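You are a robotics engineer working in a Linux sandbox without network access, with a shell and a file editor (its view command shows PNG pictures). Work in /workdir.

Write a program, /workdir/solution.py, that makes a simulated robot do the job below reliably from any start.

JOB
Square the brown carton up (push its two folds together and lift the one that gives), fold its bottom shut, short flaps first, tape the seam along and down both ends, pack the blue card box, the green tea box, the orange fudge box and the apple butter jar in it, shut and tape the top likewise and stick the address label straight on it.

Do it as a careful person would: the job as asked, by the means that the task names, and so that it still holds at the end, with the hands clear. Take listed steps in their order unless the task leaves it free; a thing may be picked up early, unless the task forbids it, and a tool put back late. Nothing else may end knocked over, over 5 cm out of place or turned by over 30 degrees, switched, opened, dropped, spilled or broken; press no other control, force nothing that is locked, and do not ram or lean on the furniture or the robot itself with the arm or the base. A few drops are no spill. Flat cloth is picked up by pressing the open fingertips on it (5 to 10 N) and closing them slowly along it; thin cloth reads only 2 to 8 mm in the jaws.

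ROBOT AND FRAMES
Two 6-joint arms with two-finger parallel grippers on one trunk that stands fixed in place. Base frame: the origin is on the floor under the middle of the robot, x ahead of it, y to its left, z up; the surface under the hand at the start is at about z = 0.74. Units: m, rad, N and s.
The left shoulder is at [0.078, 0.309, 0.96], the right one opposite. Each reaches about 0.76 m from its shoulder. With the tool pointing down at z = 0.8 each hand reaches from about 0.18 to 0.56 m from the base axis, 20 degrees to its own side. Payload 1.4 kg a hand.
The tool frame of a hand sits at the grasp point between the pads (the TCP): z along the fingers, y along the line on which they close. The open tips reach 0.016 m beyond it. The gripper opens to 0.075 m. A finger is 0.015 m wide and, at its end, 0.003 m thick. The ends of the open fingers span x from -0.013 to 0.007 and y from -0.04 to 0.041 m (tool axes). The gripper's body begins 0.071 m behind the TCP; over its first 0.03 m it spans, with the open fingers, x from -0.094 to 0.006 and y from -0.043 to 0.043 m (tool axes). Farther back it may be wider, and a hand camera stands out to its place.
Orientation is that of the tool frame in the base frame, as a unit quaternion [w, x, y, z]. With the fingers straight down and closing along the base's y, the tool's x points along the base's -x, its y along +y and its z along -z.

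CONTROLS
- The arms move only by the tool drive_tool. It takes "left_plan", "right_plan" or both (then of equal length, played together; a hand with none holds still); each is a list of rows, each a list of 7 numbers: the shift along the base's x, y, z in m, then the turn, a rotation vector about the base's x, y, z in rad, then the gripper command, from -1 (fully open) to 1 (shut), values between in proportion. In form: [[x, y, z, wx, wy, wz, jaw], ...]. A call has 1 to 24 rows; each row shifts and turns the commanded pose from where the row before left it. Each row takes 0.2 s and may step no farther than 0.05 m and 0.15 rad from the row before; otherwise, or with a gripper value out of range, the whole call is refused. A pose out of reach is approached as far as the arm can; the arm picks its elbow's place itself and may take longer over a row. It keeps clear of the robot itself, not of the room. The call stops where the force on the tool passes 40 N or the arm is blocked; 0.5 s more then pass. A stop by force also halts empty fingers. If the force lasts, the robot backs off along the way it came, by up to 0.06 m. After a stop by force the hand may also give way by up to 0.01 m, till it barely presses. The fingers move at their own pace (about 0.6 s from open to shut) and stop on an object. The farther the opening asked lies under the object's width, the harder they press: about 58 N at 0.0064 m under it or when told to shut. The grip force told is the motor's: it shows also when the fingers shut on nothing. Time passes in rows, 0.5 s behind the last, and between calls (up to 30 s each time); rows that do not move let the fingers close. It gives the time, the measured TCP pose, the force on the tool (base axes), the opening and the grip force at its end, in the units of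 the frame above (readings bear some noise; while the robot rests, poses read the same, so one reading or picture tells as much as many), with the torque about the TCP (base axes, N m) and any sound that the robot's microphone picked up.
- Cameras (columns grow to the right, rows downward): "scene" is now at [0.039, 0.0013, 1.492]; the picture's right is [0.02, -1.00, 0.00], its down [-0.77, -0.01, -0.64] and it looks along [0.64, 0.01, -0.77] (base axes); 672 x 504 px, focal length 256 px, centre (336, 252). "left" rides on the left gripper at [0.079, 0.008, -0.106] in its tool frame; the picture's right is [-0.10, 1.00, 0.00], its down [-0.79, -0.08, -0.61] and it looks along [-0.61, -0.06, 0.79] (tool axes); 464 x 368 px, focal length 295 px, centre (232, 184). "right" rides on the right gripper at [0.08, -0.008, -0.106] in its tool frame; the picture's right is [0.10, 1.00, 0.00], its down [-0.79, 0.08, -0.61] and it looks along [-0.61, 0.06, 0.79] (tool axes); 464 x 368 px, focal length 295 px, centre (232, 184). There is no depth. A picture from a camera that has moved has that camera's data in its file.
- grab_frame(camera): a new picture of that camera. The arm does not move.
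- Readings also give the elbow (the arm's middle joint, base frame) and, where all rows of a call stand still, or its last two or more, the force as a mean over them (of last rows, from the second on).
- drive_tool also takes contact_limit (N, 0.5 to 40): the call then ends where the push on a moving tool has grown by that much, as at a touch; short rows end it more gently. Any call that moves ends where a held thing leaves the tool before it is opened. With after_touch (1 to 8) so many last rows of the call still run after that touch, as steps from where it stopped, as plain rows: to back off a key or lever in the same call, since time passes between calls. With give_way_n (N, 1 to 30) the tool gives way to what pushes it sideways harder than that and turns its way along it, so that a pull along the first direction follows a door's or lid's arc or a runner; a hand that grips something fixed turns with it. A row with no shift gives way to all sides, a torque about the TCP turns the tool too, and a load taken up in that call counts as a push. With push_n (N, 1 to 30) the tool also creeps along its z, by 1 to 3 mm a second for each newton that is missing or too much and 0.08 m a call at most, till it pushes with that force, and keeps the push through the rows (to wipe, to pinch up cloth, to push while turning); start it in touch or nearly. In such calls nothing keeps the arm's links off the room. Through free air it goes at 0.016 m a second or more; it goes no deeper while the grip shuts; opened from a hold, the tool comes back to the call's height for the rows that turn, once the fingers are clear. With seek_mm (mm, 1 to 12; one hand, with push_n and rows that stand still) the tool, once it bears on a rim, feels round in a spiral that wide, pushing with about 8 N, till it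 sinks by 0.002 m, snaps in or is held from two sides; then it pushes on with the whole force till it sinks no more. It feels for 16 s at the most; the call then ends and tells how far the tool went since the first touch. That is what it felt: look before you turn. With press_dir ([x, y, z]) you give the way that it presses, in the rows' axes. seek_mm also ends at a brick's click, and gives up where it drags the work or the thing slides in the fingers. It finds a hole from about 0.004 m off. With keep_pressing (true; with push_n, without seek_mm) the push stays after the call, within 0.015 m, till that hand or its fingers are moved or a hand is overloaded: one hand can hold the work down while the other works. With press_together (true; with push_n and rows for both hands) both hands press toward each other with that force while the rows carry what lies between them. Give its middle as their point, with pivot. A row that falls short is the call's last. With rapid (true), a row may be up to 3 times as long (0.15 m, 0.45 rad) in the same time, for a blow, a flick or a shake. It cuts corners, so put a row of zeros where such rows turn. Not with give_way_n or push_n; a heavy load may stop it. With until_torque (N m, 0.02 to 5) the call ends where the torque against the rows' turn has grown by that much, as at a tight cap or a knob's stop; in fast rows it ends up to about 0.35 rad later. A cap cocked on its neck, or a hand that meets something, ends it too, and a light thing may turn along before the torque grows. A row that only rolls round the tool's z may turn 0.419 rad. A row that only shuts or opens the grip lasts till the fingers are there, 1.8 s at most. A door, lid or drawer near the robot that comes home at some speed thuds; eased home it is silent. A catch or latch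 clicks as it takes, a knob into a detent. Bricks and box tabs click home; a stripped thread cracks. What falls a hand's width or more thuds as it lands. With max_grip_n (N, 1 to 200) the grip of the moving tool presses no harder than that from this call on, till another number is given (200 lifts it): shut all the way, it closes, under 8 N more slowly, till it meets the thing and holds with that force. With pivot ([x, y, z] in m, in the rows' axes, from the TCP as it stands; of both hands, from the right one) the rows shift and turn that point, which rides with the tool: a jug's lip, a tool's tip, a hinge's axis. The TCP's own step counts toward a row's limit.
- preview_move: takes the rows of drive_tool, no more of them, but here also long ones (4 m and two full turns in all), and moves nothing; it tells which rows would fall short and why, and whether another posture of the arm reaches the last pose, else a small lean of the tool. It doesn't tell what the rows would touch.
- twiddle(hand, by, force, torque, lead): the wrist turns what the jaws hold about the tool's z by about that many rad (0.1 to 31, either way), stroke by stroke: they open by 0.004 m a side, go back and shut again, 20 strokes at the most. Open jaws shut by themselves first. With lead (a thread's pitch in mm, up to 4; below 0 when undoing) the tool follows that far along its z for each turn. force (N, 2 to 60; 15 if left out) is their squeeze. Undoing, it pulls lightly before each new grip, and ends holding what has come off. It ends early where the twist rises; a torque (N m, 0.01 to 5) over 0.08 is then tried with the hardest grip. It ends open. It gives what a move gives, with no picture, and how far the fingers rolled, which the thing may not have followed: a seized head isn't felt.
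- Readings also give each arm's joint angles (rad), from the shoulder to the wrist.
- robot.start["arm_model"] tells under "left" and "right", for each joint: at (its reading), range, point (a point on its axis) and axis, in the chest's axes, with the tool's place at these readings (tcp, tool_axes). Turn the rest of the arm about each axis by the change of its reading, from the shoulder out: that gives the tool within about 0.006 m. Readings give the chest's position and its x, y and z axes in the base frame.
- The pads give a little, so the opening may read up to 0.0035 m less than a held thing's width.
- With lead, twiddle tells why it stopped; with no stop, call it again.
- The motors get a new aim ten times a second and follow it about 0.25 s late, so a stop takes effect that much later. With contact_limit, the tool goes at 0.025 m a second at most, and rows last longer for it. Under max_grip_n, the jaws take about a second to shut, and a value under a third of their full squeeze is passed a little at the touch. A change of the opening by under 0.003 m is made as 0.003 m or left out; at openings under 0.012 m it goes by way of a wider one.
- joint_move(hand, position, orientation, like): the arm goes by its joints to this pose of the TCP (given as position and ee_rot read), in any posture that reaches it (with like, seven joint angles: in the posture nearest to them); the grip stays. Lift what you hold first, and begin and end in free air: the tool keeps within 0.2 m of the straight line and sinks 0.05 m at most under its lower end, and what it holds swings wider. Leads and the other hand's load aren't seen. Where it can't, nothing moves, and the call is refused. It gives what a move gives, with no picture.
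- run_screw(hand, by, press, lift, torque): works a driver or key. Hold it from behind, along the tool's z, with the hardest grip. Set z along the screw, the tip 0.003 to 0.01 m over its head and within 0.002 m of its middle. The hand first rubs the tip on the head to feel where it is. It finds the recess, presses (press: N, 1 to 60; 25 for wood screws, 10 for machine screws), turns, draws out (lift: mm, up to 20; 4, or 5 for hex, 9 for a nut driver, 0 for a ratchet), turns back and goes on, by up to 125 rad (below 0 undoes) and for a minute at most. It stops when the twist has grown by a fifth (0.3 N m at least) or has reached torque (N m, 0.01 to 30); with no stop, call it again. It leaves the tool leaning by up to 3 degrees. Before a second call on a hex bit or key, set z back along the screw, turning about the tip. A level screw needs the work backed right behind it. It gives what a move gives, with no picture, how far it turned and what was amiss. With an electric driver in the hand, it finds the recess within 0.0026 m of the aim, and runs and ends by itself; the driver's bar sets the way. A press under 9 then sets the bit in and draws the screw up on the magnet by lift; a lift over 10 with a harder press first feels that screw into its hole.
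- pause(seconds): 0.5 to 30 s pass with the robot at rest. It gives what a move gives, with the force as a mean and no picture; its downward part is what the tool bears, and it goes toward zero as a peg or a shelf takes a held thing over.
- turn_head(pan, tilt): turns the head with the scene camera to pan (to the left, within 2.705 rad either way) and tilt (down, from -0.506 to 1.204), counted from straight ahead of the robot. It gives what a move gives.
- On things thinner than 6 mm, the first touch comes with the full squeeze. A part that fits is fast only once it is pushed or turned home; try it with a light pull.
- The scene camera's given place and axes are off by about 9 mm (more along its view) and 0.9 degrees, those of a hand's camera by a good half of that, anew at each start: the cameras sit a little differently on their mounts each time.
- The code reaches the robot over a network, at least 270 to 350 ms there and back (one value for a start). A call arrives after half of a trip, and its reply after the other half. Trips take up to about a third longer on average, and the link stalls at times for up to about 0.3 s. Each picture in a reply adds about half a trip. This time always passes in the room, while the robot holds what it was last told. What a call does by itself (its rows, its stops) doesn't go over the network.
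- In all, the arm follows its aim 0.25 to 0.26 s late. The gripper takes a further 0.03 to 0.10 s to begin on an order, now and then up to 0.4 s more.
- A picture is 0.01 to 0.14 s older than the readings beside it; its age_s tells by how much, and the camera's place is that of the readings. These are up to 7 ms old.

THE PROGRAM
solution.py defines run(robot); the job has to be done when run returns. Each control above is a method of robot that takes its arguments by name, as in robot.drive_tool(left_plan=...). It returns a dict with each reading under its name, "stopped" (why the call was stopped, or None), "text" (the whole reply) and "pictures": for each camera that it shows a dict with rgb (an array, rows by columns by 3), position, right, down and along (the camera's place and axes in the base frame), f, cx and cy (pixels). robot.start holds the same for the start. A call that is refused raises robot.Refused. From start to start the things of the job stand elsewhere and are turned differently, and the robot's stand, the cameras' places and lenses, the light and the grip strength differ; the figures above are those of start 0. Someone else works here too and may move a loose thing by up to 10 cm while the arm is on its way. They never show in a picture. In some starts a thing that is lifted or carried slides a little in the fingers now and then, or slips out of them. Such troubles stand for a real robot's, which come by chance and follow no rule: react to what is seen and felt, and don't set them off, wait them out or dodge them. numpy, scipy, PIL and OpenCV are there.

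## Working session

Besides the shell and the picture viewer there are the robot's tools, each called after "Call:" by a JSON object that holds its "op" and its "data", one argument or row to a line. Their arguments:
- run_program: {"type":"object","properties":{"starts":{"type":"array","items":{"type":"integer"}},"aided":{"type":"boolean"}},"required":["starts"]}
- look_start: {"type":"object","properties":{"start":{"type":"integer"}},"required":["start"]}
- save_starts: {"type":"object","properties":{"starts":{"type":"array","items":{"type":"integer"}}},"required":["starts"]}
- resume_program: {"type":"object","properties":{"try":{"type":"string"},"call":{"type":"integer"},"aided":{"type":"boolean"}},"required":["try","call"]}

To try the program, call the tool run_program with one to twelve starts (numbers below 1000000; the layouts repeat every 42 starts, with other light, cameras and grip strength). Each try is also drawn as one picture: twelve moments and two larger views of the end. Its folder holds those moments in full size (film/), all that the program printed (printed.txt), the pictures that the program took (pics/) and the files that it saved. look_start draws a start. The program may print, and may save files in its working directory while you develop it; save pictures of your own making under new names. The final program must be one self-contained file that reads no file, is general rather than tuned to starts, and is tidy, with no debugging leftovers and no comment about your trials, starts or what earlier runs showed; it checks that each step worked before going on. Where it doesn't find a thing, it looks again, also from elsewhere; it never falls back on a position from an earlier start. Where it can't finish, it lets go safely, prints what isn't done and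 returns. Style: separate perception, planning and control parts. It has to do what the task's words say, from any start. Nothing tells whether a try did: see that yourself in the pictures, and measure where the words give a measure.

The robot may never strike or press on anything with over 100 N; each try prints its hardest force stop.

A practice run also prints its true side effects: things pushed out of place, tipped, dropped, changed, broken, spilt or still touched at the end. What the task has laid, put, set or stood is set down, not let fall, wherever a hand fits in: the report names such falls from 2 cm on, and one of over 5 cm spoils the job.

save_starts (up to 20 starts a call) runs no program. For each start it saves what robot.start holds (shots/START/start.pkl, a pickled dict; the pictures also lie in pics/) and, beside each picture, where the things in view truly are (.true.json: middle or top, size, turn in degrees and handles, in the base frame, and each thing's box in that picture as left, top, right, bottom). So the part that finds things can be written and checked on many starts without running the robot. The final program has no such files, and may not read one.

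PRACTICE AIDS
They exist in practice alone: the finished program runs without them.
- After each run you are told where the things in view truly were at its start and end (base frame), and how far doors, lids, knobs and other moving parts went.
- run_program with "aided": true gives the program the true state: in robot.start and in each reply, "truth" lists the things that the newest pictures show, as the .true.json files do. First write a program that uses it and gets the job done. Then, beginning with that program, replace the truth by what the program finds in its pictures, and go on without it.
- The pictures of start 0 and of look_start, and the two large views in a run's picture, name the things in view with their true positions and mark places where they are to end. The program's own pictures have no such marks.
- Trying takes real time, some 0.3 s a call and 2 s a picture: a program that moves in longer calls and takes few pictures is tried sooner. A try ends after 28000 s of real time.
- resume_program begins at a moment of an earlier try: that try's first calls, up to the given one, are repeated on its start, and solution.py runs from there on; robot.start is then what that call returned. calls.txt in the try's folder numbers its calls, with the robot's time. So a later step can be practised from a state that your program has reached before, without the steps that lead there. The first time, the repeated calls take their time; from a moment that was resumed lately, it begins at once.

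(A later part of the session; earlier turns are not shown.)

```bash
cd /workdir && cat > t_self4.py <<'E'
from core import *
import pickle,dv
C=pickle.load(open('runs/093_start50/calls.pkl','rb'))
print(open('runs/093_start50/printed.txt').read()[:600])
job=dv.check('093_start50','square'); print(LEFT.errors*1e3)
err=LEFT.errors.copy()
for n,name,r,note in C:
    if n>140 and 'left_joint angles' in r and name=='drive_tool':
        q=dv.joints(r,LEFT); LEFT.errors=err
        b,rad=LEFT.balls(q,0); p=PLATFORM.distance(b)-rad; LEFT.errors=err*0
        b0,rad=LEFT.balls(q,0); p0=PLATFORM.distance(b0)-rad
        if p.min()<.03: print(n,p.argmin(),round(p.min()*1e3),p0.argmin(),round(p0.min()*1e3),np.round(np.array(r['left_position'])*1e3),r['left_force'])
E
python t_self4.py | head -50
```

```text
@168 ["left hand out of reach, approached as far as the arm can: row 3 (row 3: the arm would meet the robot's body; short by 0.01 m and 0.035 rad)"]
@168 Trying to square the carton: an arm fell short.
@184 ["left hand out of reach, approached as far as the arm can: row 4 (row 4: the arm would meet the robot's body; short by 0.015 m and 0.035 rad)"]
@184 Trying to square the carton: an arm fell short.
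@227 Trying to square the carton: the left arm finds no free way.
@231 ["left hand out of reach, approached as far as the arm can: row 1 (row 1: the arm would meet the robot's body; short by 0.01
[-3.5  0.   0.3 58.8 -5.3 30.  13.6  1.9 -3. ]
162 25 23 21 18 [ 259. -152.  832.] [-0.8, -0.3, 1.0]
163 25 23 21 18 [ 259. -152.  832.] [0.5, 0.6, 0.4]
165 25 17 25 6 [ 257. -152.  814.] [1.0, -0.5, 2.1]
166 25 18 25 4 [ 257. -151.  785.] [0.4, 0.6, 0.5]
167 25 17 25 4 [ 257. -151.  775.] [-0.3, 1.4, 1.8]
168 25 17 25 4 [ 256. -150.  772.] [-2.5, 4.6, 8.7]
169 25 17 25 4 [ 256. -150.  772.] [-1.3, 2.8, 8.3]
170 25 17 25 4 [ 256. -150.  772.] [-2.4, 2.9, 8.5]
171 25 11 25 -1 [ 247. -127.  792.] [0.2, -0.9, -0.8]
172 25 11 25 -2 [ 247. -127.  792.] [0.7, -0.3, -0.5]
178 25 20 25 12 [ 264. -141.  827.] [0.0, 1.0, 0.9]
179 25 20 25 12 [ 264. -141.  827.] [0.0, 1.3, 0.6]
181 25 17 25 5 [ 264. -141.  812.] [-0.2, -0.6, 0.6]
182 25 18 25 5 [ 265. -141.  784.] [-0.8, -0.5, 0.8]
183 25 19 25 6 [ 266. -141.  775.] [0.7, -0.5, 2.7]
184 25 18 25 5 [ 264. -140.  772.] [-4.7, 6.8, 11.4]
185 25 18 25 5 [ 264. -140.  772.] [-5.3, 7.8, 13.5]
186 25 18 25 5 [ 264. -140.  772.] [-5.0, 6.3, 13.4]
187 25 11 25 -2 [ 251. -108.  778.] [1.1, -1.8, -2.4]
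188 25 11 25 -2 [ 251. -108.  778.] [-0.1, -1.0, -0.5]
196 25 14 25 2 [ 254. -111.  791.] [0.0, -0.5, 1.1]
197 25 14 25 2 [ 254. -111.  790.] [-0.2, 0.3, 0.1]
199 25 15 25 3 [ 255. -110.  774.] [-0.8, 1.7, 2.9]
200 25 19 25 6 [ 264. -130.  780.] [-0.2, -0.3, 0.5]
201 25 20 25 7 [ 265. -134.  774.] [-0.6, 2.3, 2.8]
202 25 20 25 7 [ 264. -133.  770.] [-10.4, 18.0, 30.1]
203 25 28 25 15 [ 274. -141.  774.] [-1.1, -1.1, 1.9]
204 25 26 25 13 [ 272. -142.  774.] [1.2, -2.2, -0.5]
205 25 24 25 11 [ 270. -140.  774.] [2.3, -0.8, 1.5]
206 25 25 25 13 [ 272. -138.  775.] [0.8, -1.8, 2.1]
207 25 24 25 11 [ 270. -140.  776.] [1.0, -1.5, -0.6]
208 25 24 25 11 [ 270. -140.  776.] [0.7, -1.7, -0.9]
209 25 26 25 13 [ 273. -141.  778.] [-0.4, 1.4, 0.3]
226 25 22 25 9 [ 263. -107.  799.] [0.3, 0.6, -2.2]
227 25 21 25 9 [ 263. -107.  799.] [-0.1, 0.5, -0.4]
228 25 16 25 4 [253. -83. 770.] [-2.3, 5.1, 5.7]
229 25 16 25 3 [253. -83. 770.] [-2.2, 1.7, 3.9]
230 25 8 25 -4 [238. -51. 777.] [0.2, -0.3, -1.1]
231 25 9 25 -2 [238. -41. 772.] [-0.7, -0.4, 0.2]
```

```bash
cd /workdir && cat ed.py && python - <<'E'
from ed import *
sub('20',"TRUNK = BASE.box((-0.1, -0.07, 0.8), (0.07, 0.07, 1.6))","TRUNK = BASE.box((-0.1, -0.06, 0.8), (0.055, 0.06, 1.6))")
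sub('20','''    def balls(self, joints, gap=0.0, held=None):
        """Centres and radii of balls round the hand, what it holds and the arm, in this order."""
        tcp, turn, points, axes = self.chain(joints)
''','''    def balls(self, joints, gap=0.0, held=None, ideal=False):
        """Centres and radii of balls round the hand, what it holds and the arm, in this order."""
        tcp, turn, points, axes = self.ideal(joints) if ideal else self.chain(joints)
''')
sub('20','''                np.r_[carried[:, 3], self.RADII])
''','''                np.r_[carried[:, 3], self.RADII])

    def leeway(self, aims, gap=0.0, held=None):
        """How far a command stays from those that the robot, by its own reckoning, holds to meet its body."""
        centres, radii = self.balls(aims, gap, held, ideal=True)
        radii[CAMERA_BALL] += 0.012
        return (np.minimum(PLATFORM.distance(centres), TRUNK.distance(centres)) - radii).min(-1)
''')
sub('20',"FINGER_BALLS = 8                        # the first balls of HAND cover the ends of the fingers\n","FINGER_BALLS = 8                        # the first balls of HAND cover the ends of the fingers\nCAMERA_BALL = len(HAND) - 3\n")
sub('50','''    def clearance(self, arm, joints, gap=0.0, held=None):
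''','''    def clearance(self, arm, joints, gap=0.0, held=None, aims=None):
''')
sub('50','''        least = (PLATFORM.distance(centres) - radii).min(-1) - self.SELF_MARGIN
        for boxes, some in (([TRUNK, *self.boxes], slice(None)), (self.touched, shy)):
''','''        least = arm.leeway(joints if aims is None else aims, gap, held)
        for boxes, some in ((self.boxes, slice(None)), (self.touched, shy)):
''')
sub('50',"what is liked, and what the robot keeps from itself","what is liked, and what the robot keeps between its arms")
sub('50','''        clear = np.min([room.clearance(arm, path[some].joints()[0], path.gaps.max(), path.held).min(-1)
                        for room, path in phases], 0)
''','''        clear = np.min([room.clearance(arm, path[some].joints()[0], path.gaps.max(), path.held, path[some].aims()[0]).min(-1)
                        for room, path in phases], 0)
''')
E
sed -n 1,60p t_places.py; cat trc.py | head -30; grep -n "def has_moved" -A32 src/40_perception.py
```

```text
def sub(f,a,b,n=1):
    f='/workdir/'+f if '/' in f or f.endswith('.py') else __import__('glob').glob('/workdir/src/%s_*.py'%f)[0]
    s=open(f).read(); assert s.count(a)>=1,(f,a); assert n!=1 or s.count(a)==1,('many',f,a); open(f,'w').write(s.replace(a,b))
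def between(f,a,b,new):
    """replace from the start of a up to (not including) b"""
    f='/workdir/'+f if '/' in f or f.endswith('.py') else __import__('glob').glob('/workdir/src/%s_*.py'%f)[0]
    s=open(f).read(); assert s.count(a)==1,(f,a,s.count(a)); i=s.index(a); j=s.index(b,i+1) if b else len(s); open(f,'w').write(s[:i]+new+s[j:])
from core import *
import pickle,time,sys
LAY=pickle.load(open('layouts.pkl','rb'))
def scene(n):
    tb,lf,fd,gun,ct,*G=LAY[n]; ct=Carton(*ct); tb=Table(*tb)
    lf=Leaflet(*lf) if lf else Leaflet(tb.x+.42,tb.y-.02,0)
    gun=Gun(*gun) if gun else Gun(max(tb.x+.36,ct.x+.14),ct.y-.43,0)
    return Scene(tb,lf,None,Feeder(*fd),gun,ct,{g.name:replace(g,x=x,y=y,yaw=w) for g,(x,y,w) in zip(GOODS,G)})
import core,collections
_cheapest=core.cheapest
def cheapest(options,planner,compare=10):
    C=collections.Counter()
    def p(o):
        try: return planner(o)
        except Setback as e: C[str(e)[:60]]+=1; raise
    try: return _cheapest(options,p,compare)
    except Setback:
        if len(options)>2: raise Setback(str(dict(C)))
        raise
core.cheapest=cheapest
f=lambda t:'%2.0f %3.0f %3.0f'%(t.x*100,t.y*100,t.yaw)
if __name__=='__main__':
  for n in map(int,sys.argv[1:]) if sys.argv[1:] else range(42):
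    S=scene(n); t=time.time(); out='%2d '%n
    try:
        P=choose_places(S); out+=' | '.join(f(c) for c in(P.flat,P.upturned,P.lying,P.upright))+(' stay' if P.flat is S.carton else '     ')
        g,pl=plan_gun_parking(S,P); out+=' gun '+('home      ' if g is S.gun else f(g)); S.gun=g; out+=' clear '
        for g in sorted(S.goods.values(),key=lambda g:-g.y):
            if in_the_way(g,P.needed): S.goods[g.name],pl=plan_clearing(g,S,P.needed); out+=g.name[0]+pl.paths[0].arm.name[0].upper()
        S.carton=P.upright; out+=' pack '
        for name in STOWAGE:
            g=S.goods[name]
            try: plan_packing(g,S.carton,S.room(g,S.carton)); out+=name[0]
            except Setback:
                try: plan_passing(g,S)
                except Setback:
                    for o in list(S.goods.values()):
                        if o is not g and in_the_way(o,STAGE): S.goods[o.name],_=plan_clearing(o,S,STAGE); out+='(%s)'%o.name[0]
                    plan_passing(g,S)
                out+=name[0].upper()
            del S.goods[name]
    except Setback as e:
        import traceback; out+=' !! %s %s'%(e,[fr.name for fr in traceback.extract_tb(e.__traceback__)][1:3])
    print(out,'%.0fs'%(time.time()-t),flush=True)
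"""trc.py RUN START lo hi : tips in the carton's frame (as last known) per call"""
import core as c, dv, numpy as np, pickle, sys
from core import *
run,s,lo,hi=sys.argv[1],*map(int,sys.argv[2:5]); arms=[a for a in ARMS if len(sys.argv)<6 or a.name[0] in sys.argv[5]]
for st,L in dv.logs(run,s): pass
for k in pickle.load(open(f'runs/{run}_start{s}/calls.pkl','rb')):
    if not lo<=k[0]<=hi: continue
    if k[1]=='grab_frame': print(k[0],'pic'); continue
    e=[e for e in L if e['n']<k[0] and 'state' in e][-1:] or L[:1]
    v,S=dv.view_of(e[-1]); F=S.carton.rim if S.carton.standing else S.carton.frame; o=[]
    for a in arms:
        q=dv.joints(k[2],a); P=Frame(*a.chain(q)[:2]); R=F.axes.T@P.axes; tip=F.local(P.place(TIP))
        o+=[a.name[0],'%d,%d,%d'%tuple(tip*1000),'z%d,%d,%d'%tuple(R[:,2]*100),'g%.0f'%(k[2][a.name+'_finger_gap']*1000),'F%d,%d,%d'%tuple(F.axes.T@k[2][a.name+'_force'])]
    print(k[0],*o,k[2].get('heard') or '',(k[2].get('stopped') or '')[:60])
276:def has_moved(view, scene, thing, most=0.014):
277-    """Whether what can be seen of a thing speaks against its being where it was."""
278-    evidence = carton_evidence(view, scene) if isinstance(thing, Carton) else 2 * likeness(view, thing) - 1
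279-    fit = Fit(view, evidence, [thing])
280-    area = cv2.countNonZero(fit.outline(thing)) / fit.zoom ** 2
281-    refit = fit.refine([thing], PLACE, stiffness=0.004 * area, rounds=3)
282-    return fit.quality(thing)[0] < -0.15 or length(refit.points() - thing.points()).max() > most
283-
284-
285-def find_held_gun(view, before, gun):
286-    """How the gun sits in the hand, from what has changed since a view without it."""
287-    change = ramp(length(view.tint - before.tint) + 0.6 * np.abs(view.light - before.light), 0.15, 0.4)
288-    fit = Fit(view, np.where(before.hidden, 0, 2 * change - 1), [gun])
289-    gun = fit.refine([gun], dict(slid=0.005, tipped=3), stiffness=3)
290-    return gun if fit.quality(gun)[0] > 0.2 else None
291-
292-
293-def is_taped(view, carton):
294-    """Whether the seam and the left wall below it are more orange than the card beside them."""
295-    along = np.r_[np.linspace(-0.1, 0.1, 12), [Carton.LONG / 2] * 2][:, None]
296-    heights = np.r_[[Carton.CARD / 2] * 12, -0.013, -0.03][:, None]
297-    seam, card = (view.tint.sum(-1)[view.pixels(carton.rim.at(V(-across, across), along, heights))]
298-                  for across in (0.011, 0.052))
299-    return (seam.mean(1) > np.median(card) + 0.25).all()
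300-
301-
302-def is_packed(view, good, carton):
303-    """Whether a good is seen in the carton. Card in deep shade looks as warm as some of them."""
304-    alike = view.tinted(good.tint, *good.tolerance) * ((view.light > 0.24) | (view.tint[..., 0] < 0))
305-    alike = cv2.blur(alike, (9, 9))
306-    return any((np.abs(carton.frame.local(place)[:2]) < V(Carton.WIDE, Carton.LONG) / 2).all()
307-               for place in view.blobs(alike, TABLE_Z + 0.04, 5e-4))
308-
```

```bash
cd /workdir && python - <<'E'
from ed import *
sub('70','''        self.load = dict.fromkeys(ARMS)         # weight and its centre in the tool frame
''','''        self.load = dict.fromkeys(ARMS)         # weight and its centre in the tool frame
        self.bracing = None                     # the arm that takes up the other's push, till the next move
''')
sub('70','''        courses = {}
        for path in paths:
''','''        if self.bracing and all(path.arm is not self.bracing for path in paths):
            paths = [*paths, self.key[self.bracing][[0] * len(paths[0])]]
        courses, self.bracing = {}, None
        for path in paths:
''')
sub('70',"self.key[holder], lag = held, length(self.error(arm))","self.bracing, self.key[holder], lag = holder, held, length(self.error(arm))")
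sub('80',"        self.holding = False                    # whether the left hand holds the flaps down\n","        self.sprung = {}                        # angles to which the flaps go back if the hands let go\n")
sub('80','''        if self.holding:
            self.holding, self.scene.carton = False, replace(self.scene.carton, **SPRUNG)
''','''        if self.sprung:
            self.sprung, self.scene.carton = {}, replace(self.scene.carton, **self.sprung)
''')
between('80','    def drag(self, flat, target):','    def clamp(self, plan):','''    def drag(self, flat, paths):
        """Slide the flat carton under the fingertips."""
        driver, arms = self.driver, [path.arm for path in paths]
        self.go(*paths)
        self.eye.confirm(flat)
        driver.follow(*[path[:2] for path in paths], step=0.015, every=3, steer=arms)
        driver.follow(*[path[2:-2] for path in paths], step=0.008, every=3, press=arms)
        driver.follow(*[path[[-3] * 3] for path in paths], every=1, press=arms)
        driver.relax(*arms)
        driver.follow(*[path[-1:] for path in paths])

    def place_flat(self, flat):
        """Bring the carton to its place for squaring, as far as can be, and tell where it has got to."""
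        for _ in range(3):
            target = replace(self.places.flat, shear=flat.shear)
            if flat.shear > 40 or flat.is_near(target, 0.018, 5):
                break
            try:
                plan = cheapest(enumerate((ARMS, [RIGHT])), lambda arms: plan_drag(flat, target, self.room(flat), arms), 1)[1]
            except Setback:
                break
            self.drag(flat, plan.paths)
            flat = self.look(target, flat)
        return flat

    def look_opened(self):
        """Find the lying carton, however far it has opened."""
        carton = self.look(*[replace(self.scene.carton, shear=shear) for shear in (2, 45, 90)], shear=4)
        if carton.shear < 6:
            carton = self.scene.carton = replace(carton, shear=2)
        return carton

    def pin(self, flat, land, nudge, pin, leave):
        """Feel for the table, then for the ledge by which the lower flap juts out, and press on that.

        Tell by how much the ledge is off the planned one.
        """
        driver, amends = self.driver, NIL
        for _ in range(4):
            driver.follow(land[:2], step=0.01, every=3, steer=[LEFT])
            driver.follow(land[2:], step=0.003)
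            table = driver.where(LEFT)[2]
            shift = amends + (table - TABLE_Z + 0.0005) * UP
            driver.follow(nudge[:1].shifted(shift), step=0.004)
            driver.follow(nudge[1:].shifted(shift), step=0.004, every=1, steer=[LEFT])
            shift = shift - driver.error(LEFT) * (1, 1, 0)
            driver.follow(pin.shifted(shift), step=0.004)
            layers = round((driver.where(LEFT)[2] - table) / (Carton.CARD + 0.0004) + 0.15)
            if layers == 1:
                return shift
            amends = amends + (flat.frame.along(0.006, 0, 0.002) if layers < 1 else -0.002 * UP)
            driver.relax(LEFT)
            driver.follow(leave[:2].shifted(shift), step=0.01)
        raise Setback('the fingertip does not find the lower flap')

    def square(self):
        driver = self.driver
        flat = self.place_flat(self.look_opened() if self.scene.carton.shear > 2 else self.look())
        if flat.shear > self.SQUARE:
            return
        land, nudge, pin, leave, meet, arc, back = plan_squaring(flat, self.room(flat))
        self.go(land, meet)
        self.eye.confirm(flat)
        pinned = self.pin(flat, land, nudge, pin, leave)
        along, across = flat.frame.axes.T[:2]
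        ahead = (NUDGE + pinned @ along) * along
        driver.follow(meet[:3].shifted(ahead), step=0.01, every=3, steer=[RIGHT])
        driver.follow(meet[3:].shifted(ahead), step=0.003)
        slid = 0.002 - driver.error(RIGHT) @ across
        if slid > 0.024:
            raise Setback('the carton slides away')
        self.scene.carton = replace(flat, shear=90)
        driver.bear(arc.shifted(ahead + slid * across), guard=0.035)
        driver.pause(15)
        driver.relax(RIGHT)
        driver.follow(back.shifted(ahead + slid * across))
        driver.relax(LEFT)
        driver.follow(leave.shifted(pinned), step=0.01)
        if self.look_opened().shear < self.SQUARE:
            raise Setback('the carton is not square')

    def stand(self, target):
        driver, tube = self.driver, self.look()
        enter, hook, pinch, carry, land, leave = plan_raising(tube, target, self.room(tube))
        self.go(enter)
        self.eye.confirm(tube)
        driver.follow(enter, step=0.012, every=3, steer=[LEFT], guard=0.015)
        driver.follow(hook, step=0.015)
        driver.follow(pinch)
        driver.grip(LEFT, 0)
        driver.follow(carry, step=0.015, every=6, steer=[LEFT], guard=0.04)
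        driver.follow(land, step=0.008, every=5, steer=[LEFT], guard=0.04)
        driver.relax(LEFT)
        driver.grip(LEFT, OPEN)
        driver.follow(leave, step=0.015)
        self.scene.carton = replace(target, shear=tube.shear)
        if not self.look(self.scene.carton, tube, **({} if tube.tail_shut else dict(shear=2))).standing:
            raise Setback('the carton does not stand')

''')
sub('80',"    TRIES = 3\n","    TRIES = 3\n    SQUARE = 83                         # the least angle between the walls that will do\n")
sub('80','''        driver, carton = self.driver, self.look()
        target = replace(carton, x=target.x''','''        driver, carton = self.driver, self.scene.carton
        target = replace(carton, x=target.x''')
between('80','        self.eye.carton([steadied(target)])','    def hold_flaps(self):','''        self.sprung['right'] = 20
        self.eye.carton([steadied(target)])
        return leave

    def folded(self, **sprung):
        self.sprung.update(sprung)
        self.scene.carton = replace(self.scene.carton, **dict.fromkeys(sprung, 90))

    def fold_short_flaps(self, place):
        """The left hand is left holding its flap down; the right one stays down by itself."""
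        driver, scene = self.driver, self.scene
        let_go = self.steady(place) if scene.carton.left < 45 else None
        left_in, left_fold, left_hold, right_in, right_fold, bend, right_out = plan_short_flaps(
            scene.carton, self.room(scene.carton), driver.here(RIGHT))
        self.go(left_in)
        driver.follow(left_in, step=0.015)
        driver.settle(LEFT, within=0.002)
        driver.bear(left_fold)
        self.folded(left=66)
        driver.follow(left_hold, step=0.004, guard=0.03)
        if let_go:
            driver.relax(RIGHT)
            driver.follow(let_go, step=0.008)
        if scene.carton.right < 90:
            self.go(right_in)
            driver.follow(right_in, step=0.015)
            driver.bear(right_fold)
            driver.follow(bend, step=0.014, every=1, steer=[RIGHT])
            driver.settle(RIGHT, within=0.004, tries=3)
            driver.pause(8)
            self.folded(right=90)
            driver.relax(RIGHT)
            driver.follow(right_out)
            self.park(RIGHT)
        self.eye.carton([scene.carton])

    def fold_long_flaps(self):
        """The left hand is left holding both down."""
        driver, carton = self.driver, self.scene.carton
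        near_in, near_fold, near_hold, near_out, far_in, far_fold, hold = plan_long_flaps(
            carton, self.room(carton), driver.here(LEFT))
        if driver.is_parked(LEFT):
            self.go(far_in)
        self.go(near_in)
        self.eye.confirm(carton)
        driver.follow(near_in, step=0.015)
        driver.bear(near_fold)
        self.folded(left=90, near=53)
        driver.follow(near_hold, step=0.004, every=2, press=[RIGHT])
        driver.relax(LEFT)
        driver.follow(far_in, step=0.012, every=3, steer=[LEFT])
        driver.bear(far_fold)
        self.folded(far=53)
        driver.follow(hold, step=0.004, every=2, press=[LEFT], guard=0.025)
        driver.relax(RIGHT)
        driver.follow(near_out)

    def fold(self, place):
        carton = self.look()
        if carton.near < 45:
            self.fold_short_flaps(place)
        if carton.far < 45:
            self.fold_long_flaps()

''')
sub('80',"        self.holding, scene.carton = True, replace(carton, **SHUT)\n","        self.folded(near=53, far=53)\n")
sub('80',"        if not self.holding:\n","        if not self.sprung:\n")
sub('80',"        self.holding = False\n","        self.sprung = {}\n")
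sub('65',"SPRUNG = dict(SHUT, near=53.0, far=53.0)\n","")
E
grep -n "holding\b" src/80_job.py; grep -h " ly s[0-9][0-9]" runs/093_start*/log.txt | head -20; cat runs/093_start42/log.txt | tail -22;  cat runs/093_start54/log.txt
```

```text
348:        """The left hand is left holding its flap down; the right one stays down by itself."""
376:        """The left hand is left holding both down."""
409:        hold, = plan_holding(carton, self.room(carton))
 C 450 -143 -2 ly s92 [0 0 0 0]  ~ -6,1,-0 s92
 C 450 -143 -2 ly s92 [0 0 0 0]  ~ -6,1,-0 
 C 472 -109 12 ly s90 [0 0 0 0]  ~ -4,-1,-0 
 C 472 -109 12 ly s90 [0 0 0 0]  ~ -4,-1,-0 
 C 502 -70 12 ly s20 [0 0 0 0]  ~ -3,0,0 s20
 C 502 -70 12 ly s20 [0 0 0 0]  ~ -3,0,0 s20
 C 502 -70 12 ly s20 [0 0 0 0]  ~ -3,0,0 s20
 C 471 -128 -1 ly s92 [0 0 0 0]  ~ 3,-0,1 s92
 C 471 -128 -1 ly s92 [0 0 0 0]  ~ 3,-0,1 
 C 25 348 47 ly s90 [0 90 0 90] res630 ~ none 
 C 452 -117 3 ly s92 [0 0 0 0]  ~ -5,0,-0 s92
 C 452 -117 3 ly s92 [0 0 0 0]  ~ -5,0,-0 
 C 452 -117 3 ly s92 [0 0 0 0]  ~ -5,0,-0 
 C 452 -117 3 ly s92 [0 0 0 0]  ~ -5,0,-0 
 C 452 -142 -11 ly s91 [0 0 0 0]  ~ -3,7,0 s91
 C 452 -142 -11 ly s91 [0 0 0 0]  ~ -3,7,0 
 C 452 -142 -11 ly s91 [0 0 0 0]  ~ -3,7,0 
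 C 452 -142 -11 ly s91 [0 0 0 0]  ~ -3,7,0 
 C 458 -136 0 ly s93 [0 0 0 0]  ~ -6,-2,-1 s93
 C 458 -136 -0 ly s93 [0 0 0 0]  ~ -6,-2,-1 
# find the things 0 0s
 ~ apple -9,-4,-12
 C 487 -219 -7 ly s2 [0 0 0 0]  ~ -4,0,-0 
# make room 52 159s
 c 56 orange MOVED 4,0,-0 
Trying to make room: moved.
 c 65 orange MOVED 4,-0,-1 
Trying to make room: moved.
 c 74 orange MOVED 4,0,-0 
Trying to make room: moved.
Not done: make room; square the carton; stand it bottom up; fold the bottom shut; tape the bottom; lay it on its side; stand it upright; pack the blue card box; pack the green tea box; pack the orange fudge box; pack the apple butter jar; fold the top shut; tape the top; stick the label on; put the tape gun back.
# find the things 0 0s
 ~ label -8,-3,0
 ~ orang -6,-5,3
 ~ apple -8,-3,27
 C 476 -308 -30 ly s2 [0 0 0 0]  ~ -6,0,1 
# make room 49 152s
 ~ apple -8,-3,16
 c 53 apple  MOVED 13,60,-16 
Trying to make room: moved.
 ~ apple -8,-5,-4
 c 62 apple   8,5,4 
 ~ apple -8,-4,-6
 ~ blue  -7,-1,1
 c 82 blue c  7,1,-1 
 ~ blue  -6,-2,0
 ~ tape  4,5,-2
# square the carton 130 340s
 C 485 -317 -43 ly s2 [0 0 0 0]  ~ -6,-1,1 
Trying to square the carton: the left hand has no reach for the move.
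 C 485 -317 -43 ly s2 [0 0 0 0]  ~ -6,-1,1 
Trying to square the carton: the left hand has no reach for the move.
 C 485 -317 -43 ly s2 [0 0 0 0]  ~ -6,-1,1 
Trying to square the carton: the left hand has no reach for the move.
Not done: square the carton; stand it bottom up; fold the bottom shut; tape the bottom; lay it on its side; stand it upright; pack the blue card box; pack the green tea box; pack the orange fudge box; pack the apple butter jar; fold the top shut; tape the top; stick the label on; put the tape gun back.
```

```bash
cd /workdir && python build.py e_job.py ORACLE=False TRIES=3 >/dev/null; cat > t_a.py <<'E'
from core import *
import dv
ims=[]
for st,L in dv.logs('093',42):
    for e in L:
        if e['n'] in (56,):
            v,S=dv.view_of(e); g=S.goods['orange fudge box']
            ev=2*likeness(v,g)-1; fit=Fit(v,ev,[g]); area=cv2.countNonZero(fit.outline(g))/fit.zoom**2
            r=fit.refine([g],PLACE,stiffness=.004*area,rounds=3); print(fit.quality(g),g,r,area,length(r.points()-g.points()).max())
            ims+=[dv.overlay(v,e['pic']['rgb'],[(g,(0,255,0)),(r,(255,0,0))]), cv2.resize(np.repeat(np.uint8((ev+1)*127)[...,None],3,2),None,fx=2,fy=2)]
dv.mont(ims,2)
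E
python t_a.py; sed -n 1,130p src/40_perception.py
```

```text
(-0.4274446187619651, 0.049626287612794105) Good(x=np.float64(0.5601783943224472), y=np.float64(0.059613472108033444), yaw=np.float64(99.33548740000455), name='orange fudge box', size=(0.075, 0.048, 0.03), tint=(0.62, 0.8), tolerance=(0.4, 0.5), round=False, z=0.74) Good(x=np.float64(0.5562116529333517), y=np.float64(0.12608197734571536), yaw=np.float64(105.81534507018429), name='orange fudge box', size=(0.075, 0.048, 0.03), tint=(0.62, 0.8), tolerance=(0.4, 0.5), round=False, z=0.74) 11251.0 0.07004040620030379
# ======================================================================================
# Perception
# ======================================================================================

def ramp(values, zero, one):
    return np.clip((values - zero) / (one - zero), 0, 1)


def filled(likeness):
    """The likeness with the print on its patches taken as part of them."""
    patches = cv2.morphologyEx(np.uint8(likeness > 0.5), cv2.MORPH_CLOSE, np.ones((3, 3)))
    cv2.drawContours(patches, cv2.findContours(patches, cv2.RETR_EXTERNAL, cv2.CHAIN_APPROX_SIMPLE)[0], -1, 1, -1)
    return np.maximum(likeness, cv2.erode(patches, np.ones((3, 3))))


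@dataclass
class Camera(Frame):
    focal: float
    centre: np.ndarray

    @staticmethod
    def of(picture):
        return Camera(V(*picture['position']), np.c_[picture['right'], picture['down'], picture['along']],
                      picture['f'], V(picture['cx'], picture['cy']) - 0.5)

    def adjusted(self, errors):
        """The camera shifted and turned in its own axes."""
        return replace(self, origin=self.place(errors[:3]), axes=self.axes @ turn_of(errors[3:6]))

    def project(self, points):
        local = self.local(points)
        return self.centre + self.focal * local[..., :2] / np.maximum(local[..., 2:], 0.02)

    def ground(self, pixels, z=TABLE_Z):
        u, v = np.moveaxis((pixels - self.centre) / self.focal, -1, 0)
        rays = self.along(u, v, 1)
        return self.origin + rays * ((z - self.origin[2]) / np.minimum(rays[..., 2:], -1e-3))


class View(Camera):
    """One picture, with its camera and with its colours told relative to the table's."""

    def __init__(self, camera, rgb):
        super().__init__(camera.origin, camera.axes, camera.focal, camera.centre)
        rgb = np.asarray(rgb, np.float32)
        self.shape = rgb.shape[:2]
        self.hidden = np.zeros(self.shape, bool)
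        sample = rgb[self.mask([BASE.box((0.3, -0.6, TABLE_Z), (0.6, 0.35, TABLE_Z)).corners()])]
        sample = sample if len(sample) > 500 else rgb.reshape(-1, 3)
        pale = sample[sample.max(1) < 1.4 * sample.min(1) + 2]
        pale = pale if len(pale) > 100 else sample
        self.tone = rgb / np.median(pale[pale.mean(1) >= np.percentile(pale.mean(1), 50)], 0)
        self.light = self.tone.mean(2)
        self.tint = -np.diff(np.log(self.tone + 0.03))

    def pixels(self, points):
        """Rows and columns in which the points are seen."""
        u, v = np.moveaxis(np.clip(self.project(points) + 0.5, 0, V(*self.shape[::-1]) - 1).astype(int), -1, 0)
        return v, u

    def draw(self, canvas, hulls, value=1, corner=0, zoom=1):
        for hull in hulls:
            pixels = np.clip((self.project(hull) - corner + 0.5) * zoom - 0.5, -9000, 9000)
            cv2.fillConvexPoly(canvas, cv2.convexHull(np.int32(np.round(pixels * 16))), value, shift=4)

    def mask(self, hulls, grow=0, dots=np.empty((0, 3))):
        canvas = np.zeros(self.shape, np.uint8)
        self.draw(canvas, hulls)
        canvas[self.pixels(dots)] = 1
        return (cv2.dilate if grow >= 0 else cv2.erode)(canvas, np.ones((2 * abs(grow) + 1,) * 2)) > 0

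    def hide(self, centres, radii):
        """Mark what the given balls cover as not seen."""
        canvas = np.zeros(self.shape, np.uint8)
        rim = np.c_[disc(1, 0)[:, :2], np.zeros(16)] @ self.axes.T
        self.draw(canvas, [centre + rim * (1.1 * radius + 0.007) for centre, radius in zip(centres, radii)
                           if (centre - self.origin) @ self.axes[:, 2] > radius + 0.03])
        self.hidden |= cv2.morphologyEx(canvas, cv2.MORPH_CLOSE, np.ones((7, 7))) > 0

    def brown(self):
        return ramp(self.tint.sum(-1), 0.1, 0.32)

    def dark(self):
        """Black, or a dark bluish grey, but not a shadow."""
        bluish = ramp(self.light, 0.7, 0.5) * ramp(self.tint.sum(-1), -0.02, -0.1)
        return np.maximum(ramp(self.light, 0.38, 0.26), bluish) * ramp(length(self.tint), 0.45, 0.3)

    def pale(self):
        return ramp(length(self.tint), 0.2, 0.1) * ramp(self.light, 0.4, 0.6)

    def red(self):
        return ramp(self.tint[..., 0] - np.abs(self.tint[..., 1]), 0.15, 0.45)

    def tinted(self, tint, spread, least):
        """How much each pixel has the hue of a tint, and at least the given share of its strength."""
        tint = V(*tint)
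        share = self.tint @ tint / np.dot(tint, tint)
        askew = length(self.tint - share[..., None] * tint) / length(tint)
        return (ramp(share, least - 0.12, least + 0.12)
                * ramp(askew / np.maximum(share, 0.3), spread + 0.1, spread - 0.1))

    def plain(self):
        """Where the picture is bright and of one colour for some way round."""
        smooth, window = cv2.GaussianBlur(np.float32(self.tone), (0, 0), 1.2), np.ones((19, 19))
        spread = (cv2.dilate(smooth, window) - cv2.erode(smooth, window)).max(-1)
        return (spread < 0.3 * self.light) & (self.light > 0.4) & ~self.hidden

    def blobs(self, likeness, z, smallest):
        """Places on a level of the patches that are alike, the largest first."""
        found = cv2.morphologyEx(np.uint8((likeness > 0.5) & ~self.hidden), cv2.MORPH_CLOSE, np.ones((3, 3)))
        _, _, stats, centres = cv2.connectedComponentsWithStats(found)
        places = self.ground(centres[1:], z)
        areas = stats[1:, cv2.CC_STAT_AREA] * (length(places - self.origin) / self.focal) ** 2
        return [places[i] for i in np.argsort(-areas) if areas[i] > smallest]


class Fit:
    """Fits the outline of a thing to evidence that is 1 on it, -1 off it and 0 where unknown."""

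    def __init__(self, view, evidence, things, margin=0.05):
        self.view = view
        points = np.vstack([hull for thing in things for hull in thing.hulls()])
        pixels = view.project(points)
        pad = margin * view.focal / length(points.mean(0) - view.origin)
        size = V(*view.shape[::-1])
        self.corner = np.clip(pixels.min(0) - pad, 0, size - 2).astype(int)
        (u0, v0), (u1, v1) = self.corner, np.clip(pixels.max(0) + pad, self.corner + 2, size).astype(int)
        self.zoom = int(np.clip(500 / max(u1 - u0, v1 - v0), 1, 5))
        crop = cv2.GaussianBlur(np.float32(np.where(view.hidden, 0, evidence)[v0:v1, u0:u1]), (0, 0), 0.9)
        self.evidence = cv2.resize(crop, None, fx=self.zoom, fy=self.zoom, interpolation=cv2.INTER_LINEAR)
```

View /workdir/v/a.png

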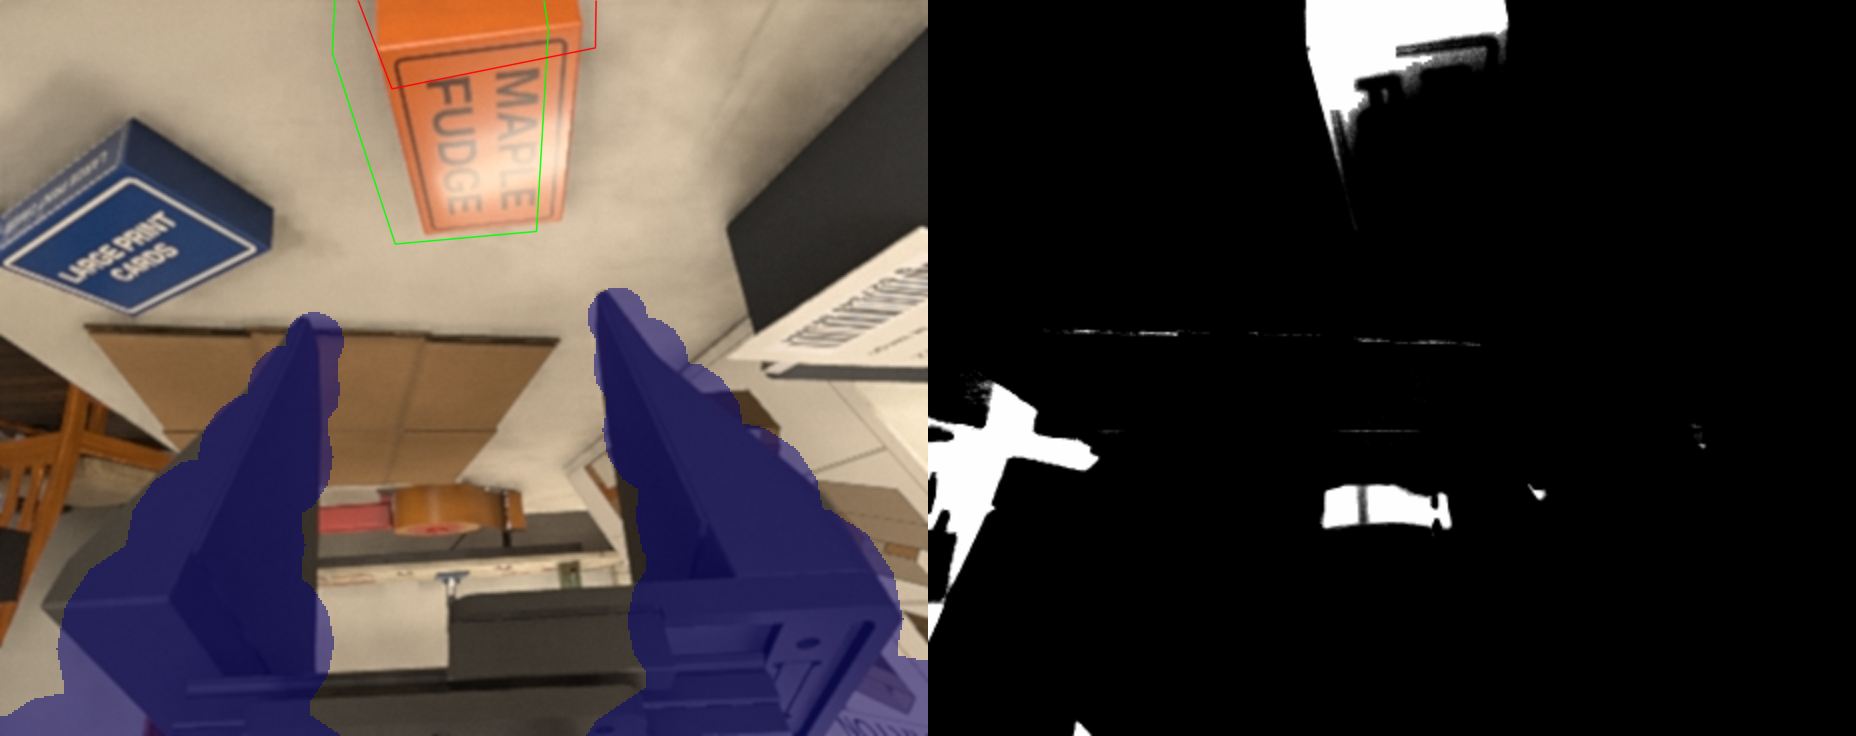

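```bash
cd /workdir && sed -n 130,276p src/40_perception.py; cat > t_b.py <<'E'
from core import *
import dv
ims=[]
for st,L in dv.logs('093',54):
    for e in L:
        t=e['T'].get('brown carton inside'); g=e['T'].get('red tape gun')
        if e['n']>48: print(e['n'],e['camera'],t and (np.round(t['top'],3).tolist(),t['yaw']),g and (np.round(g['centre'],3).tolist(),g['yaw']))
E
python t_b.py
```

```text
        self.evidence = cv2.resize(crop, None, fx=self.zoom, fy=self.zoom, interpolation=cv2.INTER_LINEAR)

    def outline(self, thing):
        canvas = np.zeros(self.evidence.shape, np.uint8)
        self.view.draw(canvas, thing.hulls(), 1, self.corner, self.zoom)
        self.view.draw(canvas, thing.holes(), 0, self.corner, self.zoom)
        return canvas

    def score(self, thing):
        """Evidence within the outline, in pixels."""
        canvas = self.outline(thing)
        return cv2.mean(self.evidence, canvas)[0] * cv2.countNonZero(canvas) / self.zoom ** 2

    def quality(self, thing):
        """Mean evidence within the outline, and the share of a band round it that speaks against it."""
        canvas = self.outline(thing)
        inner, outer = (cv2.dilate(canvas, np.ones((2 * n * self.zoom + 1,) * 2)) for n in (1, 4))
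        return cv2.mean(self.evidence, canvas)[0], cv2.mean(np.maximum(self.evidence, 0), outer - inner)[0]

    def refine(self, guesses, steps, keep=3, stiffness=0.0, rounds=5):
        """Climb from the best guesses by steps in the named fields, which halve each round."""
        names, sizes = list(steps), V(*steps.values())
        random = np.random.default_rng(0)
        results = []
        for guess in sorted(guesses, key=self.score, reverse=True)[:keep]:
            start = V(*[getattr(guess, name) for name in names])

            def varied(offset):
                return replace(guess, **dict(zip(names, start + offset * sizes)))

            def merit(offset):
                return self.score(varied(offset)) - np.sum(stiffness * offset ** 2)
            best = np.zeros(len(names))
            top = merit(best)
            for scale in 0.5 ** np.arange(rounds):
                for _ in range(12):
                    before = top
                    mixed = random.normal(size=(len(names), len(names))) / np.sqrt(len(names))
                    for move in np.vstack([np.eye(len(names)), mixed]) * scale:
                        for trial in (best + move, best - move):
                            if (value := merit(trial)) > top:
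                                best, top = trial, value
                                break
                    if top < before + 0.05:
                        break
            results.append((top, varied(best)))
        return max(results, key=lambda result: result[0])[1]


PLACE = dict(x=0.008, y=0.008, yaw=6)


def find_table(view):
    guesses = [Table(x, y, 0) for x in np.arange(0.1, 0.4, 0.05) for y in np.arange(-0.5, 0.2, 0.05)]
    fit = Fit(view, 2 * filled(view.pale()) - 1, guesses)
    table = fit.refine(guesses, dict(x=0.02, y=0.02, yaw=2), keep=1, rounds=4)
    return table if fit.quality(table)[0] > 0.2 else None


def find_leaflet(view, table):
    evidence = np.where(view.mask(table.hulls(), 1), 0, 2 * filled(view.pale() * (view.light > 0.65)) - 1)
    guesses = [Leaflet(x, y, 0) for x in np.arange(0.45, 0.85, 0.03) for y in np.arange(-0.6, 0.3, 0.04)]
    leaflet = Fit(view, evidence, guesses).refine(guesses, PLACE)
    fit = Fit(view, evidence, [leaflet])
    leaflet = fit.refine([leaflet], PLACE)
    return leaflet if fit.quality(leaflet)[0] > 0.1 else None


def brown_print(view, leaflet):
    """Points of the leaflet that look like card."""
    a, b, d = leaflet.hulls()[0][[0, 1, 2]]
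    up, across = np.meshgrid(np.linspace(0, 1, 100), np.linspace(0, 1, 140))
    points = a + np.outer(up, b - a) + np.outer(across, d - a)
    return points[view.brown()[view.pixels(points)] > 0.3]


def likeness(view, thing):
    """How much each pixel looks like a good, the feeder or the gun."""
    if isinstance(thing, Good):
        return filled(view.tinted(thing.tint, *thing.tolerance))
    return view.dark() if isinstance(thing, Feeder) else filled(view.red())


def guesses_at(thing, place):
    """Ways in which a thing can lie so that a patch of its colour is at the place."""
    if isinstance(thing, Good):
        yaws, offsets = [0] if thing.round else range(0, 180, 15), [NIL]
    elif isinstance(thing, Feeder):
        yaws, offsets = range(-75, 76, 15), [V(x, y, 0) for x in (-0.015, 0, 0.015) for y in (-0.015, 0, 0.015)]
    else:
        yaws, offsets = range(-90, 91, 15), [Gun.ROLL, Gun(0, 0, 0).handle().origin * (1, 1, 0)]
    return [replace(thing, x=x, y=y, yaw=yaw) for yaw in yaws for offset in offsets
            for x, y, _ in [place - Rz(yaw) @ offset]]


def find_thing(view, thing, allowed):
    """The best fit of a good, the feeder or the gun at the patches that have its colour."""
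    alike = likeness(view, thing)
    height = 0.8 * thing.points()[:, 2].max() + 0.2 * TABLE_Z
    found = []
    for place in [p for p in view.blobs(alike, height, 4e-4) if allowed(p)][:4]:
        guesses = guesses_at(thing, place)
        fit = Fit(view, 2 * alike - 1, guesses)
        best = fit.refine(guesses, PLACE)
        inside, around = fit.quality(best)
        if allowed(best.points().mean(0)):
            found.append((inside - 2 * around, best))
    quality, best = max(found, key=lambda pair: pair[0], default=(0, None))
    return best if quality > 0.2 else None


def carton_evidence(view, scene):
    """Brown speaks for the carton only in front of what is pale, since floors and goods can be brown too."""
    evidence = 2 * view.brown() - 1
    others = [box.corners() for thing in scene.things(scene.leaflet, scene.carton) for box in thing.boxes()]
    sure = (view.mask(scene.table.hulls() + scene.leaflet.hulls(), -1)
            & ~view.mask(others, 1, scene.brown_print))
    return np.where(sure, evidence, np.minimum(evidence, 0))


def fit_carton(view, evidence, shape, free):
    """The carton in one shape, near its place or else anywhere, and the merit of that fit."""
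    anywhere = [replace(shape, x=x, y=y, yaw=yaw) for x in np.arange(0.25, 0.62, 0.04)
                for y in np.arange(-0.4, 0.12, 0.04) for yaw in range(-40, 61, 20)]
    for guesses in ([shape], anywhere):
        carton = Fit(view, evidence, guesses, 0.12).refine(guesses, dict(x=0.02, y=0.02, yaw=10), rounds=3)
        fit = Fit(view, evidence, [carton])
        carton = fit.refine([carton], {**PLACE, **free})
        inside, around = fit.quality(carton)
        if inside > 0.3 and around < 0.08:
            return carton, fit.score(carton)
    return None, 0


def find_carton(view, scene, shapes, free):
    """The best fit in any of the shapes. An open box lies or stands in one outline; lying, it is dark in front."""
    def merit(fit):
        carton, score = fit
        if carton and carton.tail_shut and not carton.standing:
            opening, whole = view.mask([carton.mouth()]), view.mask(carton.hulls())
            score *= 1.32 - 0.4 * view.light[opening].mean() / view.light[whole].mean()
        return score
    evidence = carton_evidence(view, scene)
    return max((fit_carton(view, evidence, shape, free) for shape in shapes), key=merit)[0]


def has_moved(view, scene, thing, most=0.014):
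49 scene ([0.437, -0.287, 0.823], -120.0) None
50 scene ([0.437, -0.287, 0.823], -120.0) None
53 left ([0.437, -0.287, 0.823], -120.0) None
59 scene ([0.437, -0.287, 0.823], -120.0) None
62 left ([0.437, -0.287, 0.823], -120.0) None
78 scene ([0.437, -0.287, 0.823], -120.0) None
79 scene ([0.437, -0.287, 0.823], -120.0) None
82 left ([0.437, -0.287, 0.823], -120.0) None
102 scene ([0.437, -0.287, 0.823], -120.0) None
103 scene ([0.437, -0.287, 0.823], -120.0) None
105 scene ([0.437, -0.287, 0.823], -120.0) ([0.537, -0.657, 0.769], -2.0)
110 scene ([0.437, -0.287, 0.823], -120.0) None
111 scene ([0.437, -0.287, 0.823], -120.0) None
113 scene ([0.437, -0.287, 0.823], -120.0) ([0.541, -0.633, 0.769], -20.0)
130 scene ([0.452, -0.286, 0.823], -133.0) ([0.352, -0.689, 0.769], 29.0)
131 scene ([0.452, -0.286, 0.823], -133.0) ([0.352, -0.689, 0.769], 29.0)
134 scene ([0.452, -0.286, 0.823], -133.0) ([0.352, -0.689, 0.769], 29.0)
137 scene ([0.452, -0.286, 0.823], -133.0) ([0.352, -0.689, 0.769], 29.0)
```

```bash
cd /workdir && cat > t_b.py <<'E'
from core import *
import dv,pickle
ims=[]
for st,L in dv.logs('093',54):
    for e in L:
        if e['n'] in (111,113,130):
            v,S=dv.view_of(e); print(S.gun)
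            ims.append(dv.overlay(v,e['pic']['rgb'],[(S.gun,(0,255,0)),(S.carton,(255,0,0))],z=2,dim=False)[300:900,500:1344])
dv.mont(ims,2)
for n,name,r,note in pickle.load(open('runs/093_start54/calls.pkl','rb')):
    if 103<n<131 and name=='drive_tool':
        p=Frame(*RIGHT.chain(dv.joints(r,RIGHT))[:2]); print(n,p.origin*1e3,p.axes[:,2]*100,round(r['right_finger_gap']*1e3),r['right_force'])
E
python t_b.py
```

```text
Gun(x=np.float64(0.6588784559163987), y=np.float64(-0.727332704819384), yaw=np.float64(-19.470450224868408))
Gun(x=np.float64(0.6614268756076718), y=np.float64(-0.7276690084107912), yaw=np.float64(-19.3311297428709))
Gun(x=np.float64(0.5000000000000001), y=np.float64(-0.66), yaw=30)
104 [ 469.2 -685.8  828.7] [ 37.2 -33.2 -86.7] 0 [-2.9, 3.1, -0.3]
106 [ 468.6 -696.4  796.9] [ 36.7 -33.4 -86.8] 0 [-1.3, 1.2, 1.6]
107 [ 467.9 -703.7  775.7] [ 36.5 -33.5 -86.9] 0 [-2.8, 3.3, 0.2]
108 [ 471.2 -633.5  824.2] [ 37.5 -33.4 -86.5] 0 [-3.1, 0.6, -1.7]
109 [  67.4 -592.9 1065.8] [  3.9 -68.1 -73.1] 0 [1.8, -1.4, 1.5]
112 [ 455.8 -619.5  854.2] [ 35.1 -12.5 -92.8] 62 [4.0, -4.2, 0.9]
114 [ 458.7 -623.3  823.4] [ 35.7 -13.  -92.5] 62 [-2.5, 1.8, -0.3]
115 [ 458.8 -624.5  777.1] [ 35.1 -12.5 -92.8] 62 [-1.0, 0.6, 0.6]
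116 [ 457.4 -623.7  765.6] [ 35.3 -12.5 -92.7] 62 [-5.7, 4.1, 0.8]
117 [ 458.9 -620.4  764.8] [ 35.4 -11.9 -92.8] 62 [0.8, -0.1, 0.1]
118 [ 458.7 -620.3  764.1] [ 35.3 -11.8 -92.8] 62 [-2.4, 1.3, 1.3]
119 [ 457.4 -622.   764.1] [ 35.3 -11.9 -92.8] 62 [-3.9, 3.0, 1.2]
120 [ 457.3 -622.5  763.5] [ 34.6 -12.4 -93. ] 22 [0.6, -0.5, 0.7]
121 [ 414.6 -643.2  765.4] [ 36.8  -5.8 -92.8] 22 [7.0, -6.2, -1.2]
122 [ 351.7 -682.2  766.1] [ 35.6   2.9 -93.4] 22 [-4.2, 7.0, -0.4]
123 [ 304.9 -724.2  766.1] [ 32.7  12.7 -93.6] 22 [-3.1, 9.4, -1.1]
124 [ 285.8 -746.4  767.1] [ 30.4  18.2 -93.5] 22 [-1.0, 5.5, -0.6]
125 [ 286.2 -747.8  767. ] [ 30.   17.9 -93.7] 22 [-1.3, 1.8, -0.8]
126 [ 287.2 -747.7  766.5] [ 30.1  17.7 -93.7] 62 [-0.5, 0.0, 0.5]
127 [ 287.1 -745.9  851.7] [ 31.5  18.9 -93. ] 62 [4.8, -10.1, -0.1]
128 [  84.1 -624.2 1060.3] [ 11.8 -58.8 -80. ] 0 [-0.4, -1.5, 1.4]
129 [  67.8 -594.7 1063.4] [  4.3 -67.8 -73.4] 0 [1.3, -0.5, 0.7]
```

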